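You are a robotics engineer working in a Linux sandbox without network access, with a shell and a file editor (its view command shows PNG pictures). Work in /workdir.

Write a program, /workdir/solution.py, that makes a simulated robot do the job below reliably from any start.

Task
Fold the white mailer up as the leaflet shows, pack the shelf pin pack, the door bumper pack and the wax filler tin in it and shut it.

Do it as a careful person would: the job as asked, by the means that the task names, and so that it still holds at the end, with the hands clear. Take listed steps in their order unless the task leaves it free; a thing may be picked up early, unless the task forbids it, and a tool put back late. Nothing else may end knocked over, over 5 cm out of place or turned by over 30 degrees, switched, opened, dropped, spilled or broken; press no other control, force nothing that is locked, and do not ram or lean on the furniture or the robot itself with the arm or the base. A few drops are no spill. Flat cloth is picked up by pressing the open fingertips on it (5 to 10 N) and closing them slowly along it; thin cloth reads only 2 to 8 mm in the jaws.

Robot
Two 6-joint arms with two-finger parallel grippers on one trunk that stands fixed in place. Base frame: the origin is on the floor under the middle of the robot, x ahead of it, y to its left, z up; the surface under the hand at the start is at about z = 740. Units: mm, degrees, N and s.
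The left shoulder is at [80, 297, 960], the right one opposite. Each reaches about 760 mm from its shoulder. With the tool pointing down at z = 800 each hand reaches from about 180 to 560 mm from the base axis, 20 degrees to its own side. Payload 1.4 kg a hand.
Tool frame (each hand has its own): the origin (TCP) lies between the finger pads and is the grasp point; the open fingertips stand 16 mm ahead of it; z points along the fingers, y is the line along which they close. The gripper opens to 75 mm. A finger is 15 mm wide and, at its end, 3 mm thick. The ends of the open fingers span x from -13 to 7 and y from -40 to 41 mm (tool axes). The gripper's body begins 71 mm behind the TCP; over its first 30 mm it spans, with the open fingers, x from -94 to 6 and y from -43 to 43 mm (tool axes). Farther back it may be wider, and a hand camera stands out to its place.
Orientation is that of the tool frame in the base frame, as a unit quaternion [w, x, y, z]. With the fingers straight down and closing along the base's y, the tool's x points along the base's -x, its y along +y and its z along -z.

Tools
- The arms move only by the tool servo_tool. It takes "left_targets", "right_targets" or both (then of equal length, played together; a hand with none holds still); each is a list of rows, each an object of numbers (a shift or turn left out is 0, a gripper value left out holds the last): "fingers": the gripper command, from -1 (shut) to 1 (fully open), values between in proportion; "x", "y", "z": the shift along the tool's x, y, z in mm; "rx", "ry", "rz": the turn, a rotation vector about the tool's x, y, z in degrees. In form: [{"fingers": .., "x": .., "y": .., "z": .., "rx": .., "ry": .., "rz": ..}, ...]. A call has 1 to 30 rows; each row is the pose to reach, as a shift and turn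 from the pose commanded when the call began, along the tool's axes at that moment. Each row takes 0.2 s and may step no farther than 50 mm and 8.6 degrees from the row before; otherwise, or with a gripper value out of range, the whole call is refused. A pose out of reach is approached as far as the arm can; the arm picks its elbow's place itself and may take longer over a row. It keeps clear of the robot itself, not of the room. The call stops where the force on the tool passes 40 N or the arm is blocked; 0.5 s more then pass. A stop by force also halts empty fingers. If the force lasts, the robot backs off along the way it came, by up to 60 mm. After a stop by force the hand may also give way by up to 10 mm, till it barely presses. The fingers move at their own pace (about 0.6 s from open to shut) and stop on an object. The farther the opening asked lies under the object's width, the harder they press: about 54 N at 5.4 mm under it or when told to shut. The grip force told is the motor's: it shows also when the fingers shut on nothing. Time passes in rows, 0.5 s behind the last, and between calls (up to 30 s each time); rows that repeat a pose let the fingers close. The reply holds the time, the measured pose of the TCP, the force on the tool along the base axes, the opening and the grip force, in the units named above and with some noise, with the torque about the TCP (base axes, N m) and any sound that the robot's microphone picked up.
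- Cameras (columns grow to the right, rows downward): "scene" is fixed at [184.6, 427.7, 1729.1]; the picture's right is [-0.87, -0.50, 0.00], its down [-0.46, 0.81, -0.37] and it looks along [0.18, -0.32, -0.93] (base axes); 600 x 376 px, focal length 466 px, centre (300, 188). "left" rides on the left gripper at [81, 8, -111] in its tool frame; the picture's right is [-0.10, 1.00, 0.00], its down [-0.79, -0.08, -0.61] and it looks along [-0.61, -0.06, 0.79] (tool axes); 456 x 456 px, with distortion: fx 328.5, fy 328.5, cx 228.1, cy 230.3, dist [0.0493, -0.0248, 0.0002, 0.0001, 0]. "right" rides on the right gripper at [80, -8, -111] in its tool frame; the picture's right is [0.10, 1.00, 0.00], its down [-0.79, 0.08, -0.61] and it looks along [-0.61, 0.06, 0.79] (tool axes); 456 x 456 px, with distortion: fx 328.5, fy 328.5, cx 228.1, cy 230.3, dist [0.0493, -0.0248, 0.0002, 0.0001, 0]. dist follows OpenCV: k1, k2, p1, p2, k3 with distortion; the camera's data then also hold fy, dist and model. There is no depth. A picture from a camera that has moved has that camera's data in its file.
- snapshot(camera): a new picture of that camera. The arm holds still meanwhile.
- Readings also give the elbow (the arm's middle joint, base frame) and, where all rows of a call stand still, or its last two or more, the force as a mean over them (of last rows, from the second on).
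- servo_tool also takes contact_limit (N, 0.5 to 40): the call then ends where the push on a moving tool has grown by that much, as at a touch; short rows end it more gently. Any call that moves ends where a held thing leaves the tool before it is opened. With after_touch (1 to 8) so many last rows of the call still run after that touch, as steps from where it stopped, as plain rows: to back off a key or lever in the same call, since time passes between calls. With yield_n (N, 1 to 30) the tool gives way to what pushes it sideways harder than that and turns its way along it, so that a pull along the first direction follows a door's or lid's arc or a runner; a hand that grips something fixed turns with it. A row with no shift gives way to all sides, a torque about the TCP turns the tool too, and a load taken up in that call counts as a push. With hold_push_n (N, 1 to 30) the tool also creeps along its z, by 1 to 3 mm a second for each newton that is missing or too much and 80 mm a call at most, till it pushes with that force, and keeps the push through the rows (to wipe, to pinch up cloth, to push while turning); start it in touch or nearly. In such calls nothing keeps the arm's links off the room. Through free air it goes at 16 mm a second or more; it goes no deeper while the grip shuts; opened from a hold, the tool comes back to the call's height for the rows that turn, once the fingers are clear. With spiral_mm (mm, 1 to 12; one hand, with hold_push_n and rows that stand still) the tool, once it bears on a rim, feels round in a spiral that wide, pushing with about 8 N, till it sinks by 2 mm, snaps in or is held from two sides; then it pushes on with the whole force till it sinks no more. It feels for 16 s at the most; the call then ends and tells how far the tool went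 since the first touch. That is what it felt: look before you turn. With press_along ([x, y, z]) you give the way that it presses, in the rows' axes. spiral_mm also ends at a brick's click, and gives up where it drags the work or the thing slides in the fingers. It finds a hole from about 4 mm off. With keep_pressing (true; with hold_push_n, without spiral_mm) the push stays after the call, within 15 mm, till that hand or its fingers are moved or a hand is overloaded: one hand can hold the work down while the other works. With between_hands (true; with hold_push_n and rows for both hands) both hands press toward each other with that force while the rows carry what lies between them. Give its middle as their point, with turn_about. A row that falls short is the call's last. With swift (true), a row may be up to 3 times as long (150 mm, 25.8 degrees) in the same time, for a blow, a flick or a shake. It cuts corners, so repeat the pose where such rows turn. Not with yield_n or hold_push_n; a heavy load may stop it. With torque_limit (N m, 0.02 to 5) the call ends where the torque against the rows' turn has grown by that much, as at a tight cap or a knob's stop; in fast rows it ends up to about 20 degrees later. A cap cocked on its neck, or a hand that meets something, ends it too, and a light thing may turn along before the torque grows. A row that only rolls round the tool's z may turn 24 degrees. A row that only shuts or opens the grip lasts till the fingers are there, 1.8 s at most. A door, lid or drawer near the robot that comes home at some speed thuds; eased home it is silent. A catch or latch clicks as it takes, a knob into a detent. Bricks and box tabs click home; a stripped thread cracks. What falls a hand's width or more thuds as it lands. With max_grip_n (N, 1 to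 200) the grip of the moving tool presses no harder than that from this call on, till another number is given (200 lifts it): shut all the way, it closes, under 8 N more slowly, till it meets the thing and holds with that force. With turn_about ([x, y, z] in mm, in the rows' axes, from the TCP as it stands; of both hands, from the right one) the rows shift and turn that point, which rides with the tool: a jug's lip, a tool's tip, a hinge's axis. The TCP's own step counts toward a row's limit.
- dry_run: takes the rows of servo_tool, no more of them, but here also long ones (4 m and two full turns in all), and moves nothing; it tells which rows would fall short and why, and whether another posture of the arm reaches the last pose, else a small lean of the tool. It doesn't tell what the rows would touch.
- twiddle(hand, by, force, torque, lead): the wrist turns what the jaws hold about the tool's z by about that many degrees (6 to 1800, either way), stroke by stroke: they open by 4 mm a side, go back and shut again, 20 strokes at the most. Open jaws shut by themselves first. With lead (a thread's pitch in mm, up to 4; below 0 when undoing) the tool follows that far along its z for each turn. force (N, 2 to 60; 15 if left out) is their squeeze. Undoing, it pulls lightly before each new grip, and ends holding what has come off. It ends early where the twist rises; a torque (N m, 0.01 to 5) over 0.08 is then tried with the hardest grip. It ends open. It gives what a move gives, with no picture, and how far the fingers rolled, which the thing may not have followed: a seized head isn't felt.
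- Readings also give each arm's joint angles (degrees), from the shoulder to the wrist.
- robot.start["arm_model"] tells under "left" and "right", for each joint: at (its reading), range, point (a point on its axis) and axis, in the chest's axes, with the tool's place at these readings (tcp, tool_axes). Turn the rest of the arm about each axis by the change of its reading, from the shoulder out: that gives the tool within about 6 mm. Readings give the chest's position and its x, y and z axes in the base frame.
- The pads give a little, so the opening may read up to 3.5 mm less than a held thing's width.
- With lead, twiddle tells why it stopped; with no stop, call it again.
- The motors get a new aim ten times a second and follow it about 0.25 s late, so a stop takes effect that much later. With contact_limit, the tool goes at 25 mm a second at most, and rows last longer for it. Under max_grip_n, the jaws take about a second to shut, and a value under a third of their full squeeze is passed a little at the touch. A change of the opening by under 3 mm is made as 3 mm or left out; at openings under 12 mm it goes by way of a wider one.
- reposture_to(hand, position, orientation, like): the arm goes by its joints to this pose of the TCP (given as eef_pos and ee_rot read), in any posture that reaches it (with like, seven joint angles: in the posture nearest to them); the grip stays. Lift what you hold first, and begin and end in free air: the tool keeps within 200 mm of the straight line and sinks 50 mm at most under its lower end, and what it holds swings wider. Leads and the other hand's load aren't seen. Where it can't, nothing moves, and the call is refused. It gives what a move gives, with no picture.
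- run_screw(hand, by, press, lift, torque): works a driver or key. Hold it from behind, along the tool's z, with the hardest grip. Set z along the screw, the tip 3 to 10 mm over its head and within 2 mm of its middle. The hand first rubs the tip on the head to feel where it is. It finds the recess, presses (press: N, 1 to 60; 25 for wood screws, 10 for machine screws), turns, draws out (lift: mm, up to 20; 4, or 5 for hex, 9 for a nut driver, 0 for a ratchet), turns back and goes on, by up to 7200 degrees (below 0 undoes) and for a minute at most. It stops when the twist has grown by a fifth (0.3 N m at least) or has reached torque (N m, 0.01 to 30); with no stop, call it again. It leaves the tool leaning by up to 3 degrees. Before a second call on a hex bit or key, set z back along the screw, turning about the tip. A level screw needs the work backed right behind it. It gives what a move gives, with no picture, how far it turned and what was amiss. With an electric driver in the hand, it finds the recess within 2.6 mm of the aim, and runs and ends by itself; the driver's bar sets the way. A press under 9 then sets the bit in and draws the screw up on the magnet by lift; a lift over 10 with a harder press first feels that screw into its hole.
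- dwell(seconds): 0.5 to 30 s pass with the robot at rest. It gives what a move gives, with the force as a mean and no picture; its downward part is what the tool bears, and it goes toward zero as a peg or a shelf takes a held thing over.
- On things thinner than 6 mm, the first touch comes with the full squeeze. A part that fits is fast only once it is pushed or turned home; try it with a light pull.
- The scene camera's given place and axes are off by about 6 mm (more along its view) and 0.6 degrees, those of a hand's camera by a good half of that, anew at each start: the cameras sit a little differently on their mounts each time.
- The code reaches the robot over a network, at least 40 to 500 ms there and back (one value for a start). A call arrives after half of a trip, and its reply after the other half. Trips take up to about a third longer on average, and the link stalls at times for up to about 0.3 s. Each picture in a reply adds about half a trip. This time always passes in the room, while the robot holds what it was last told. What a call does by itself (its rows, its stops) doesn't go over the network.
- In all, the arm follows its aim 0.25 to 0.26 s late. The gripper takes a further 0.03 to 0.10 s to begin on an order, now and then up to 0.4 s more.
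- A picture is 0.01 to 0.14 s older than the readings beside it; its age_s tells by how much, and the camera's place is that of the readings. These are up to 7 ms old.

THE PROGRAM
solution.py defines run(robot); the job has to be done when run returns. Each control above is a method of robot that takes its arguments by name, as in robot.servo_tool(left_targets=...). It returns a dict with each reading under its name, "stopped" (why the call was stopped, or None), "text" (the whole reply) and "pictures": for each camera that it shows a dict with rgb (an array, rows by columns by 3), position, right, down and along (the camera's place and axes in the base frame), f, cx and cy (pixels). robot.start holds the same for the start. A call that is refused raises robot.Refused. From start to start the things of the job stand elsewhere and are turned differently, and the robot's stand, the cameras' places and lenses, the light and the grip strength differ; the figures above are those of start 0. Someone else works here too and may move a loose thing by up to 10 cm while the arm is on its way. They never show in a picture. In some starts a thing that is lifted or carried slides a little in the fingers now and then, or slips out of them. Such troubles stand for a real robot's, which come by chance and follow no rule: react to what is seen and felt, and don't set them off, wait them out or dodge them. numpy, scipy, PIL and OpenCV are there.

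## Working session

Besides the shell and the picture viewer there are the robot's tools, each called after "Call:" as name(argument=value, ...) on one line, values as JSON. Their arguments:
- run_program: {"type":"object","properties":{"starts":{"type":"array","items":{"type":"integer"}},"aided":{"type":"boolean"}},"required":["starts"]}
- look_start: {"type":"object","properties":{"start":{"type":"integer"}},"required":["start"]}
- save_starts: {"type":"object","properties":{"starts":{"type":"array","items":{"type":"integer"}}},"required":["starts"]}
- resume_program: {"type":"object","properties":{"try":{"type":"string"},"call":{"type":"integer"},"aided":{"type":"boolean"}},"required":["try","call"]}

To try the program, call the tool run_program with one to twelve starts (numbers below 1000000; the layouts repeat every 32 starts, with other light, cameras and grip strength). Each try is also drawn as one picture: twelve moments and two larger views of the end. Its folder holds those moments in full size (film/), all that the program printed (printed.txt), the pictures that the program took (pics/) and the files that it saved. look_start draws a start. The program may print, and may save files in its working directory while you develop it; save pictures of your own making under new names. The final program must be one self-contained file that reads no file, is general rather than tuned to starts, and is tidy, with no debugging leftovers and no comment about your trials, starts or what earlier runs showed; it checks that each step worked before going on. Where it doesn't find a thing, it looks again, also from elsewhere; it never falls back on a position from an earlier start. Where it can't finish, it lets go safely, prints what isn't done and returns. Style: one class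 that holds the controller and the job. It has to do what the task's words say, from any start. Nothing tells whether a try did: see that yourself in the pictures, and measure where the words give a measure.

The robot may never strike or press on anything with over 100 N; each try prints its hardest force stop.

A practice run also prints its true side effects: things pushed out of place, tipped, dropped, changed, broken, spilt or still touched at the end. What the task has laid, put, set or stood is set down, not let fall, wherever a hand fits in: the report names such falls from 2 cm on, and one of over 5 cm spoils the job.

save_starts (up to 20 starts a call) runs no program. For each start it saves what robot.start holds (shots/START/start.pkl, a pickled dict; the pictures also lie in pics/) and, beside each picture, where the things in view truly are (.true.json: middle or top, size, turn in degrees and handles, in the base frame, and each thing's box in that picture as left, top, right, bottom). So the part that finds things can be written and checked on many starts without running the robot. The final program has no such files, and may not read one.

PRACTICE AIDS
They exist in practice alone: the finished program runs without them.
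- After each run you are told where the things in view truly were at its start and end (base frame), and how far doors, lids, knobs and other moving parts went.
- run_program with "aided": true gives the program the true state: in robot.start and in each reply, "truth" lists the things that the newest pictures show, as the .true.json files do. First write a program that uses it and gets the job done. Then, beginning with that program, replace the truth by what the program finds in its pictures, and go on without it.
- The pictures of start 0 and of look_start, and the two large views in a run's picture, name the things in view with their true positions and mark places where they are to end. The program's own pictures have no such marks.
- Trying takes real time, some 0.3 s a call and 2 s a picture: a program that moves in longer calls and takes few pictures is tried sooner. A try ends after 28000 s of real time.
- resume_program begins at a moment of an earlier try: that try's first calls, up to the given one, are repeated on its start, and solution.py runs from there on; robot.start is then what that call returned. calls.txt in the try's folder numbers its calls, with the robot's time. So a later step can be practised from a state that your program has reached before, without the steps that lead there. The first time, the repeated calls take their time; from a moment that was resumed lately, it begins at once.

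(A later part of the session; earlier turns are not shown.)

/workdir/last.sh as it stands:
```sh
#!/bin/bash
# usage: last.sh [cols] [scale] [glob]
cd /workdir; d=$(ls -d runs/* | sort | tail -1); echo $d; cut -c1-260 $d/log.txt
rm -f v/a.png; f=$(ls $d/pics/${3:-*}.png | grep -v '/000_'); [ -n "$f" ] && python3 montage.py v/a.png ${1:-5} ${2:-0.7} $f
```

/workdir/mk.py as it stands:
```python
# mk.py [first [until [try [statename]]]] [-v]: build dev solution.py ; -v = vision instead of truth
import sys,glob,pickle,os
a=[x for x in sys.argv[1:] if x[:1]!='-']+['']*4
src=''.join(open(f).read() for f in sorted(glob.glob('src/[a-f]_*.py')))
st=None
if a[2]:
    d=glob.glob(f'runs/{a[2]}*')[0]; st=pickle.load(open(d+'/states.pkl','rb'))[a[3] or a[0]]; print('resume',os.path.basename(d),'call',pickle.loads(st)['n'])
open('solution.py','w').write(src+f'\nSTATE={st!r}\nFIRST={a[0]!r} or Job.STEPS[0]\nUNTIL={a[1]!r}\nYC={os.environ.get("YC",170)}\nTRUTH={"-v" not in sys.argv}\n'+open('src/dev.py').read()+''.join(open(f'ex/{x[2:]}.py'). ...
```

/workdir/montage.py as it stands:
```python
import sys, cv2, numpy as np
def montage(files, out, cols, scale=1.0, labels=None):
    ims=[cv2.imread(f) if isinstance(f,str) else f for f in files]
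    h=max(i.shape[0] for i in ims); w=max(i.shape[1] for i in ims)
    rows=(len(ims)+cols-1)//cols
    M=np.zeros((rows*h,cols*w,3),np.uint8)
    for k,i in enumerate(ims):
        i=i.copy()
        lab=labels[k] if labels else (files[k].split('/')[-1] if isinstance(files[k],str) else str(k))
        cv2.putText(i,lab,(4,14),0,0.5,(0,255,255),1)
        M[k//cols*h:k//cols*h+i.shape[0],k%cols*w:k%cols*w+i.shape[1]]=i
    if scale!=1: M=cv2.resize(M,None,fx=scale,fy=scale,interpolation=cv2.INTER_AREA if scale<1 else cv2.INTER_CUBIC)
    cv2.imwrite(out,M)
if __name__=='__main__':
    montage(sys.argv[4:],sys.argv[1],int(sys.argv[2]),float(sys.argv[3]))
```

```bash
cd /workdir; wc -l src/*.py mk.py sim.py last.sh
```

```text
  204 src/a_math.py
  224 src/b_motion.py
  395 src/d_steps.py
   60 src/dev.py
    8 mk.py
   70 sim.py
    4 last.sh
  965 total
```

```bash
cd /workdir; cat src/a_math.py src/b_motion.py
```

```text
"""Folds a roll-end mailer from its flat blank, packs three things in it and shuts it.

Units are mm, degrees and N. The box frame stands on the table under the middle of the
mailer's floor, with +y toward the lid; its +x side is called right. A hinge frame has x
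along the unfolded flap, y along the crease and z toward the inside of the box.
"""
import re

import cv2
import numpy as np
from scipy.ndimage import map_coordinates
from scipy.optimize import least_squares
from scipy.spatial.transform import Rotation

L, R = 'left', 'right'
SIGN = {L: 1, R: -1}
TABLE = 740.0
TIP = np.array([2.5, 0.0, 16.0])                    # middle between the fingertips, tool frame
PALM = np.array([6.0, 0.0, -71.0])                  # front edge of the gripper's body
LIMITS = np.array([[-148, 173], [-88, 118], [2, 175], [-88, 88], [2, 178], [-118, 118]], float)
STICTION = np.array([0.38, 0.9, 0.7, 0.5, 0.28, 0.42])   # how far each joint trails its aim
STIFFNESS = np.array([80.0, 80, 80, 10, 10, 10])         # N m per radian
DOWN = np.diag([-1.0, 1, -1])


def sin(a):
    return np.sin(np.radians(a))


def cos(a):
    return np.cos(np.radians(a))


def wrap(a):
    return (a + 180) % 360 - 180


def norm(v):
    return np.linalg.norm(v, axis=-1)


def heading(v):
    return np.degrees(np.arctan2(v[1], v[0]))


def pose(rot=np.eye(3), p=(0, 0, 0)):
    T = np.eye(4)
    T[:3, :3], T[:3, 3] = rot, p
    return T


def shift(x=0, y=0, z=0):
    return pose(p=(x, y, z))


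def rx(a):
    return pose([[1, 0, 0], [0, cos(a), -sin(a)], [0, sin(a), cos(a)]])


def ry(a):
    return pose([[cos(a), 0, sin(a)], [0, 1, 0], [-sin(a), 0, cos(a)]])


def rz(a):
    return pose([[cos(a), -sin(a), 0], [sin(a), cos(a), 0], [0, 0, 1]])


def turn(v):
    return pose(Rotation.from_rotvec(np.radians(v)).as_matrix())


def turn_of(T):
    return np.degrees(Rotation.from_matrix(T[:3, :3]).as_rotvec())


def inv(T):
    return pose(T[:3, :3].T, -T[:3, :3].T @ T[:3, 3])


def apply(T, p):
    return np.asarray(p, float) @ T[:3, :3].T + T[:3, 3]


def blend(A, B, t):
    """The tool pose a share t of the way from A to B, with the fingertips going straight."""
    T = A @ turn(t * turn_of(inv(A) @ B))
    return shift(*((1 - t) * apply(A, TIP) + t * apply(B, TIP) - apply(T, TIP))) @ T


def flat(x, y, yaw):
    return shift(x, y, TABLE) @ rz(yaw)


def unflat(T):
    return np.array([T[0, 3], T[1, 3], heading(T[:3, 0])])


def tool(camera, lean=0, toward=0):
    """Tool pose with the fingertips at the origin, pointing down, the camera at heading
    `camera`; its body then leans by `lean` to the heading `toward`."""
    return rz(toward) @ ry(lean) @ rz(camera - toward - 180) @ pose(DOWN) @ shift(*-TIP)


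def links(hand, q):
    """Frames of the six joints and of the tool."""
    s = SIGN[hand]
    steps = [shift(60, 300 * s, 960) @ rz(-s * q[0]), shift(20) @ ry(q[1]),
             shift(z=264) @ ry(q[2] - 90), shift(245, 0, 60) @ ry(q[3] - 90),
             shift(z=-74) @ rx(s * (q[4] - 90)), rz(s * q[5]) @ pose(DOWN), shift(44, 0, 166.3)]
    frames = [steps[0]]
    for step in steps[1:]:
        frames.append(frames[-1] @ step)
    return frames


def forward(hand, q):
    return links(hand, q)[-1]


def inverse(hand, T):
    """Joint angles for a tool pose, and how much room is left to any limit of the arm."""
    s = SIGN[hand]
    w = apply(T, [-44, 0, -166.3]) - [60, 300 * s, 960]
    azimuth = heading(w)
    local = rz(-azimuth) @ T
    yaw = np.degrees(np.arcsin(np.clip(local[1, 2], -1, 1)))
    pitch = heading([-local[2, 2], -local[0, 2]])
    roll = heading((rx(-yaw) @ ry(-pitch) @ local @ pose(DOWN))[:3, 0])
    out, up = norm(w[:2]) - 20 + 74 * sin(pitch), w[2] + 74 * cos(pitch)
    upper, fore, span = 264, np.hypot(245, 60), np.hypot(out, up)
    inner = np.clip((upper ** 2 + span ** 2 - fore ** 2) / (2 * upper * span), -1, 1)
    bend = np.clip((span ** 2 - upper ** 2 - fore ** 2) / (2 * upper * fore), -1, 1)
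    shoulder = heading([up, out]) - np.degrees(np.arccos(inner))
    elbow = np.degrees(np.arccos(bend)) + heading([245, 60])
    q = np.array([-s * azimuth, shoulder, elbow, pitch - shoulder - elbow + 180, 90 + s * yaw, s * roll])
    return q, min((q - LIMITS[:, 0]).min(), (LIMITS[:, 1] - q).min(), (upper + fore - span) / 2)


def jacobian(hand, q, point):
    """Metres that a point of the tool moves per radian of each joint."""
    s, F = SIGN[hand], links(hand, q)
    axes = [-s * F[0][:3, 2], F[1][:3, 1], F[2][:3, 1], F[3][:3, 1], s * F[4][:3, 0], -s * F[5][:3, 2]]
    return np.cross(axes, apply(F[6], point) - [f[:3, 3] for f in F[:6]]).T / 1000


def spheres(hand, q):
    """Middles and radii of balls that roughly cover the forearm, the hand and its camera."""
    F = links(hand, q)
    middles = list(apply(F[6], [[0, 0, 0], [81, 8 * SIGN[hand], -111], [-44, 0, -60], [-44, 0, -120]]))
    middles += [F[4][:3, 3], F[3][:3, 3], (F[2][:3, 3] + F[3][:3, 3]) / 2]
    return np.array(middles), np.array([20, 30, 62, 55, 48, 45, 45])


def headroom(T):
    """How high the gripper's body and its camera stay over the table."""
    corners = [(x, y, -71) for x in (-94, 6) for y in (-43, 43)] + [(102, y, z) for y in (-29, 29) for z in (-99, -129)]
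    return apply(T, corners)[:, 2].min() - TABLE


def clearance(q):
    """Least gap between the two arms, and between either and the robot's own bench."""
    balls = [spheres(hand, angles) for hand, angles in q.items()]
    gaps = [(np.hypot(np.maximum(p[:, 0] - 165, 0), np.maximum(p[:, 2] - 845, 0)) - r).min() for p, r in balls]
    if len(balls) == 2:
        (a, ra), (b, rb) = balls
        gaps.append((norm(a[:, None] - b) - ra[:, None] - rb).min())
    return min(gaps)


def build_panels():
    """name: (parent, hinge frame in the parent's frame, outline in its own frame)."""
    def mirrored(half):
        return half + [(x, -y) for x, y in half[::-1]]

    def sided(points, s):
        return [(x, s * y) for x, y in points][::s]

    ear = [(0, 2.5), (55.9, 2.5), (55.9, 46.7), (31.5, 60.2), (0, 62.4)]
    wing = [(0, 1.6), (18.7, 7.6), (28.7, 15.6), (38.7, 27.1), (55.7, 53.6), (55.7, 93.4), (0, 112.9)]
    panels = {
        'floor': (None, shift(z=1.5), mirrored([(-93.2, -61.5), (93.2, -61.5)])),
        'front': ('floor', shift(y=-61.5) @ rz(-90),
                  mirrored([(0, -90), (64.3, -90), (64.3, -10.5), (56.9, -7.4), (53.8, -0.1)])),
        'back': ('floor', shift(y=61.5) @ rz(90), mirrored([(0, -90), (64.9, -90)])),
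        'lid': ('back', shift(64.9), mirrored([(0, -81.3), (119.9, -81.3)])),
        'tuck': ('lid', shift(119.9), mirrored([(0, -77), (36.7, -76.2), (51, -70.3), (56.9, -56)]))}
    for side, s in ((R, 1), (L, -1)):
        panels[side + ' outer'] = ('floor', shift(93.2 * s) @ rz(90 - 90 * s), mirrored([(0, -62.7), (65, -62.7)]))
        panels[side + ' top'] = (side + ' outer', shift(65), mirrored([(0, -58.7), (6.8, -58.7)]))
        panels[side + ' inner'] = (side + ' top', shift(6.8), mirrored(
            [(0, -58.7), (61.3, -55.7), (61.3, -43), (65, -42), (65, -23), (61.3, -22)]))
        panels[side + ' front ear'] = ('front', shift(y=90 * s) @ rz(90 * s), sided(ear, -s))
        panels[side + ' back ear'] = ('back', shift(y=-90 * s) @ rz(-90 * s), sided(ear, s))
        panels[side + ' wing'] = ('lid', shift(y=-81.3 * s) @ rz(-90 * s), sided(wing, s))
    return panels


PANELS = build_panels()


class Trouble(Exception):
    """A step cannot be carried out or did not work."""


class Job:
    def __init__(self, robot):
        self.robot = robot
        self.reply = robot.start
        self.offset = {h: np.zeros(6) for h in SIGN}      # true joint angles minus their readings
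        self.sent = {h: self.read(h) for h in SIGN}       # the pose that the robot was last told
        self.q = {h: self.joints(h) for h in SIGN}        # the true joint angles last aimed at
        self.way = {h: np.zeros(6) for h in SIGN}         # the way that each joint last went
        self.trim = {h: np.zeros(6) for h in SIGN}
        self.force = {h: np.zeros(3) for h in SIGN}       # what each hand is to press with ...
        self.contact = {h: TIP for h in SIGN}             # ... at this point of the tool
        self.gap = {h: 75.0 for h in SIGN}
        self.heard = ''
        self.box = np.eye(4)
        self.angle = dict.fromkeys(PANELS, 0.0)
        self.things = {}                                  # name: (x, y, yaw) of what is still to be packed
        self.near = self.far = self.left = 0              # how far the table is known to be free

    # ---------------------------------------------------------------- arms

    def read(self, hand):
        w, x, y, z = self.reply[hand + '_ee_rot']
        return pose(Rotation.from_quat([x, y, z, w]).as_matrix(), self.reply[hand + '_eef_pos'])

    def joints(self, hand):
        return inverse(hand, self.read(hand))[0] + self.offset[hand]

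    def actual(self, hand):
        return forward(hand, self.joints(hand))

    def aim(self, hand):
        return forward(hand, self.q[hand])

    def opening(self, hand):
        return self.reply[hand + '_finger_gap']

    def solve(self, hand, T):
        q, room = inverse(hand, T)
        if room < 1:
            raise Trouble(f'the {hand} hand cannot reach {T[:3, 3].round()}')
        return q

    def choose(self, hand, options, poses, room=6, over=0):
        """The first option whose poses the hand reaches with room to spare and with its body
        that much over the table, else the roomiest."""
        return max(options, key=lambda option: min(
            room, *(min(inverse(hand, T)[1], headroom(T) - over) for T in poses(*option))))

    def play(self, paths, gaps=None, forces=None, **options):
        """Runs paths of true joint angles. The aims lead the soft joints by their friction
        and by what it takes to press with the wanted force."""
        aims, fingers = {}, {}
        for hand, path in paths.items():
            before = self.force[hand]
            after = np.array((forces or {}).get(hand, before), float)
            aims[hand] = [inverse(hand, self.sent[hand])[0]]
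            for i, q in enumerate(path):
                last = self.force[hand]
                self.force[hand] = before + (after - before) * min(1, (i + 1) / np.clip(len(path) - 1, 1, 3))
                self.way[hand] = np.clip(self.way[hand] + (q - self.q[hand]) / 0.2, -1, 1)
                self.q[hand] = q
                J = jacobian(hand, q, self.contact[hand])
                give = np.degrees(np.r_[self.force[hand] @ J[:, :3], min(last, self.force[hand], key=norm) @ J[:, 3:]] / STIFFNESS)
                aim = q - self.offset[hand] + STICTION * self.way[hand] + self.trim[hand] + give
                for _ in range(20):                       # the robot takes no aim that lies in its bench
                    if not norm(give) or clearance({hand: aim}) > 4:
                        break
                    aim[3:] -= give[3:] / 20
                aims[hand].append(np.clip(aim, LIMITS[:, 0] + 1, LIMITS[:, 1] - 1))
            wanted = (gaps or {}).get(hand)
            fingers[hand] = np.broadcast_to(self.gap[hand] if wanted is None else wanted, len(path))
            self.gap[hand] = fingers[hand][-1]
        self.stream([{h: (forward(h, aims[h][i + 1]), fingers[h][i]) for h in paths}
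                     for i in range(len(path))], options)

    def stream(self, rows, options):
        """Sends rows of {hand: (pose, opening)} in as many calls as it takes. A stop makes both
        hands forget their aims; after a harmless one they take them up again."""
        idle = {h: (self.sent[h], self.gap[h]) for h in SIGN if h not in rows[0]}
        for _ in range(40):
            fine, before = [], self.sent
            for row in rows:
                steps = [inv(before[h]) @ T for h, (T, _) in row.items()]
                n = int(max(max(norm(D[:3, 3]) / 45, norm(turn_of(D)) / 8.2) for D in steps)) + 1
                fine += [{h: (blend(before[h], T, (i + 1) / n), gap) for h, (T, gap) in row.items()} for i in range(n)]
                before = {h: T for h, (T, _) in row.items()}
            targets = {}
            for row in fine[:30]:
                for hand, (T, gap) in row.items():
                    D = inv(self.sent[hand]) @ T
                    values = dict(zip(('x', 'y', 'z', 'rx', 'ry', 'rz'), map(float, [*D[:3, 3], *turn_of(D)])))
                    if hand not in idle:
                        values['fingers'] = float(np.clip(gap / 37.5 - 1, -1, 1))
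                    targets.setdefault(hand + '_targets', []).append(values)
            self.reply = self.robot.servo_tool(**targets, **options)
            self.heard += self.reply.get('heard', '')
            stopped = self.reply['stopped']
            short = [key for key in self.reply if 'out of reach' in key]
            done = min(30, len(fine))
            self.sent.update({hand: T for hand, (T, _) in fine[done - 1].items()})
            lost = [hand for hand in SIGN if stopped or any(hand in key for key in short)]
            self.sent.update({hand: self.read(hand) for hand in lost})
            if short or (stopped and 'left the tool' not in stopped):
                for hand in lost:
                    self.q[hand], self.force[hand] = self.joints(hand), np.zeros(3)
                raise Trouble(stopped or f'{short[0]}: {self.reply[short[0]]}')
            rows = fine[done:]
            if stopped:
                found = re.search(r'row (\d+)', stopped)
                rows = [{**idle, **row} for row in fine[min(int(found[1]) if found else done, len(fine) - 1):]]
                options = {key: value for key, value in options.items() if key != 'max_grip_n'}
            if not rows:
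                return
        raise Trouble('a move does not come to its end')

    def move_both(self, goals, gaps=None, forces=None, step=30, swing=6, by_joints=False, wait=0, **options):
        """Leads each hand through its list of poses; an opening may be given for each pose."""
        gaps = gaps or {}
        paths, fingers = {h: [] for h in goals}, {h: [] for h in goals}
        at, opening = {h: self.aim(h) for h in goals}, dict(self.gap)
        for k in range(len(next(iter(goals.values())))):
            def between(h, t):
                if by_joints:
                    return forward(h, (1 - t) * inverse(h, at[h])[0] + t * self.solve(h, goals[h][k]))
                return blend(at[h], goals[h][k], t)

            parts = [inv(between(h, i / 4)) @ between(h, (i + 1) / 4) for h in goals for i in range(4)]
            n = int(4 * max(max(norm(D[:3, 3]) / step, norm(turn_of(D)) / swing) for D in parts) - 1e-3) + 1
            for h in goals:
                paths[h] += [self.solve(h, between(h, (i + 1) / n)) for i in range(n)]
                if np.ndim(gaps.get(h)):
                    fingers[h] += list(np.linspace(opening[h], gaps[h][k], n + 1)[1:])
                    opening[h] = gaps[h][k]
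                else:
                    fingers[h] += [self.gap[h] if gaps.get(h) is None else gaps[h]] * n
                at[h] = goals[h][k]
        self.play({h: p + p[-1:] * wait for h, p in paths.items()},
                  {h: f + f[-1:] * wait for h, f in fingers.items()}, forces, **options)

    def move(self, hand, poses, gap=None, force=None, **options):
        self.move_both({hand: poses if isinstance(poses, list) else [poses]}, {hand: gap},
                       None if force is None else {hand: force}, **options)

    def press(self, hand, down, rows=4):
        self.play({hand: [self.q[hand]] * rows}, forces={hand: (0, 0, -down)})

    def fingers(self, hand, gap, rows=2, **options):
        self.play({hand: [self.q[hand]] * rows}, {hand: gap}, **options)

    def dwell(self, seconds):
        """A crease that is held for a while keeps more of its bend."""
        self.reply = self.robot.dwell(seconds=seconds)
        self.heard += self.reply.get('heard', '')

    def grip(self, hand, newtons):
        """Shuts the fingers where they are and tells the opening."""
        self.fingers(hand, 0, rows=4, max_grip_n=newtons)
        return self.opening(hand)

    def settle(self, hand):
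        """Works off what is left of the hand's error in free air."""
        for _ in range(2):
            if norm(apply(self.actual(hand), TIP) - apply(self.aim(hand), TIP)) < 1.2:
                return
            error = self.q[hand] - self.joints(hand)
            slack = inverse(hand, self.sent[hand])[0] - inverse(hand, self.read(hand))[0]
            self.way[hand] = np.where(abs(error) > 0.08, np.sign(error), np.clip(slack / STICTION, -1, 1))
            self.trim[hand] += np.where(error * slack > 0, np.clip(slack - STICTION * self.way[hand], -1, 1)
                                        * (abs(slack) > STICTION), 0)
            self.play({hand: [self.q[hand]]})

    def relax(self, hand):
        """Aims the hand at where it is, so that it no longer strains at what it touches."""
        self.q[hand], self.way[hand], self.trim[hand] = self.joints(hand), np.zeros(6), np.zeros(6)
        self.play({hand: [self.q[hand]] * 2}, forces={hand: (0, 0, 0)})

    def close_in(self, goals, most):
        """Moves the aims on by what the loaded fingertips fall short of their goals."""
        for _ in range(2):
            lag = {h: apply(T, TIP) - apply(self.actual(h), TIP) for h, T in goals.items()}
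            self.move_both({h: [shift(*np.clip(lag[h], -np.array(most), most)) @ self.aim(h)] for h in goals}, step=8, wait=1)

    def raised(self, T, height):
        return shift(z=max(0, TABLE + height - apply(T, TIP)[2])) @ T

    def travel(self, goals, gaps=None, height=100, **options):
        """Takes hands up to a height, across and down to their goals; round by their own
        sides where the direct way is too narrow."""
        for hand in goals:
            self.trim[hand], self.contact[hand] = np.zeros(6), TIP
        if any(norm(self.force[h]) or apply(self.aim(h), TIP)[2] < TABLE + height - 5 for h in goals):
            self.move_both({h: [self.raised(self.aim(h), height)] for h in goals}, forces={h: (0, 0, 0) for h in goals})
        stops = {h: [self.raised(T, height), T] for h, T in goals.items()}
        over = {h: self.solve(h, stops[h][0]) for h in goals}
        room = [clearance({**self.q, **{h: (1 - t) * self.q[h] + t * over[h] for h in goals}}) for t in np.linspace(0, 1, 15)]
        if min(room) < min(room[0], room[-1], 8) - 3:
            stops = {h: [self.aside(h)] + stops[h] for h in goals}
        self.move_both(stops, gaps, step=42, swing=8, by_joints=True, **options)

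    def aside(self, hand):
        return shift(270, 400 * SIGN[hand], TABLE + 200) @ tool(180)

    def park(self, *hands, height=100):
        self.travel({h: self.aside(h) for h in hands}, height=height)

    # ---------------------------------------------------------------- the mailer's geometry

    def hinge(self, name, angle=None, box=None):
        """Frame of a panel's crease."""
        parent, frame, _ = PANELS[name]
        if parent is None:
            return (self.box if box is None else box) @ frame
        return self.panel(parent, angle, box) @ frame

    def panel(self, name, angle=None, box=None):
        return self.hinge(name, angle, box) @ ry(-(angle or self.angle)[name])

    def across(self, H, x, z, tilt, along=0, lean=0, aside=0):
        """Tool pose that closes across the crease H. The point `aside` from the middle of the
        fingertips toward the crease's parent lies at (x, z), and `along` farther from the robot
        than the crease's origin. The body tilts over the parent and leans toward the robot."""
        away = np.sign(H[0, 1])
        return H @ shift(x, along * away, z) @ ry(-tilt) @ shift(aside) @ tool(-90 * away, lean, -90 * away)
```

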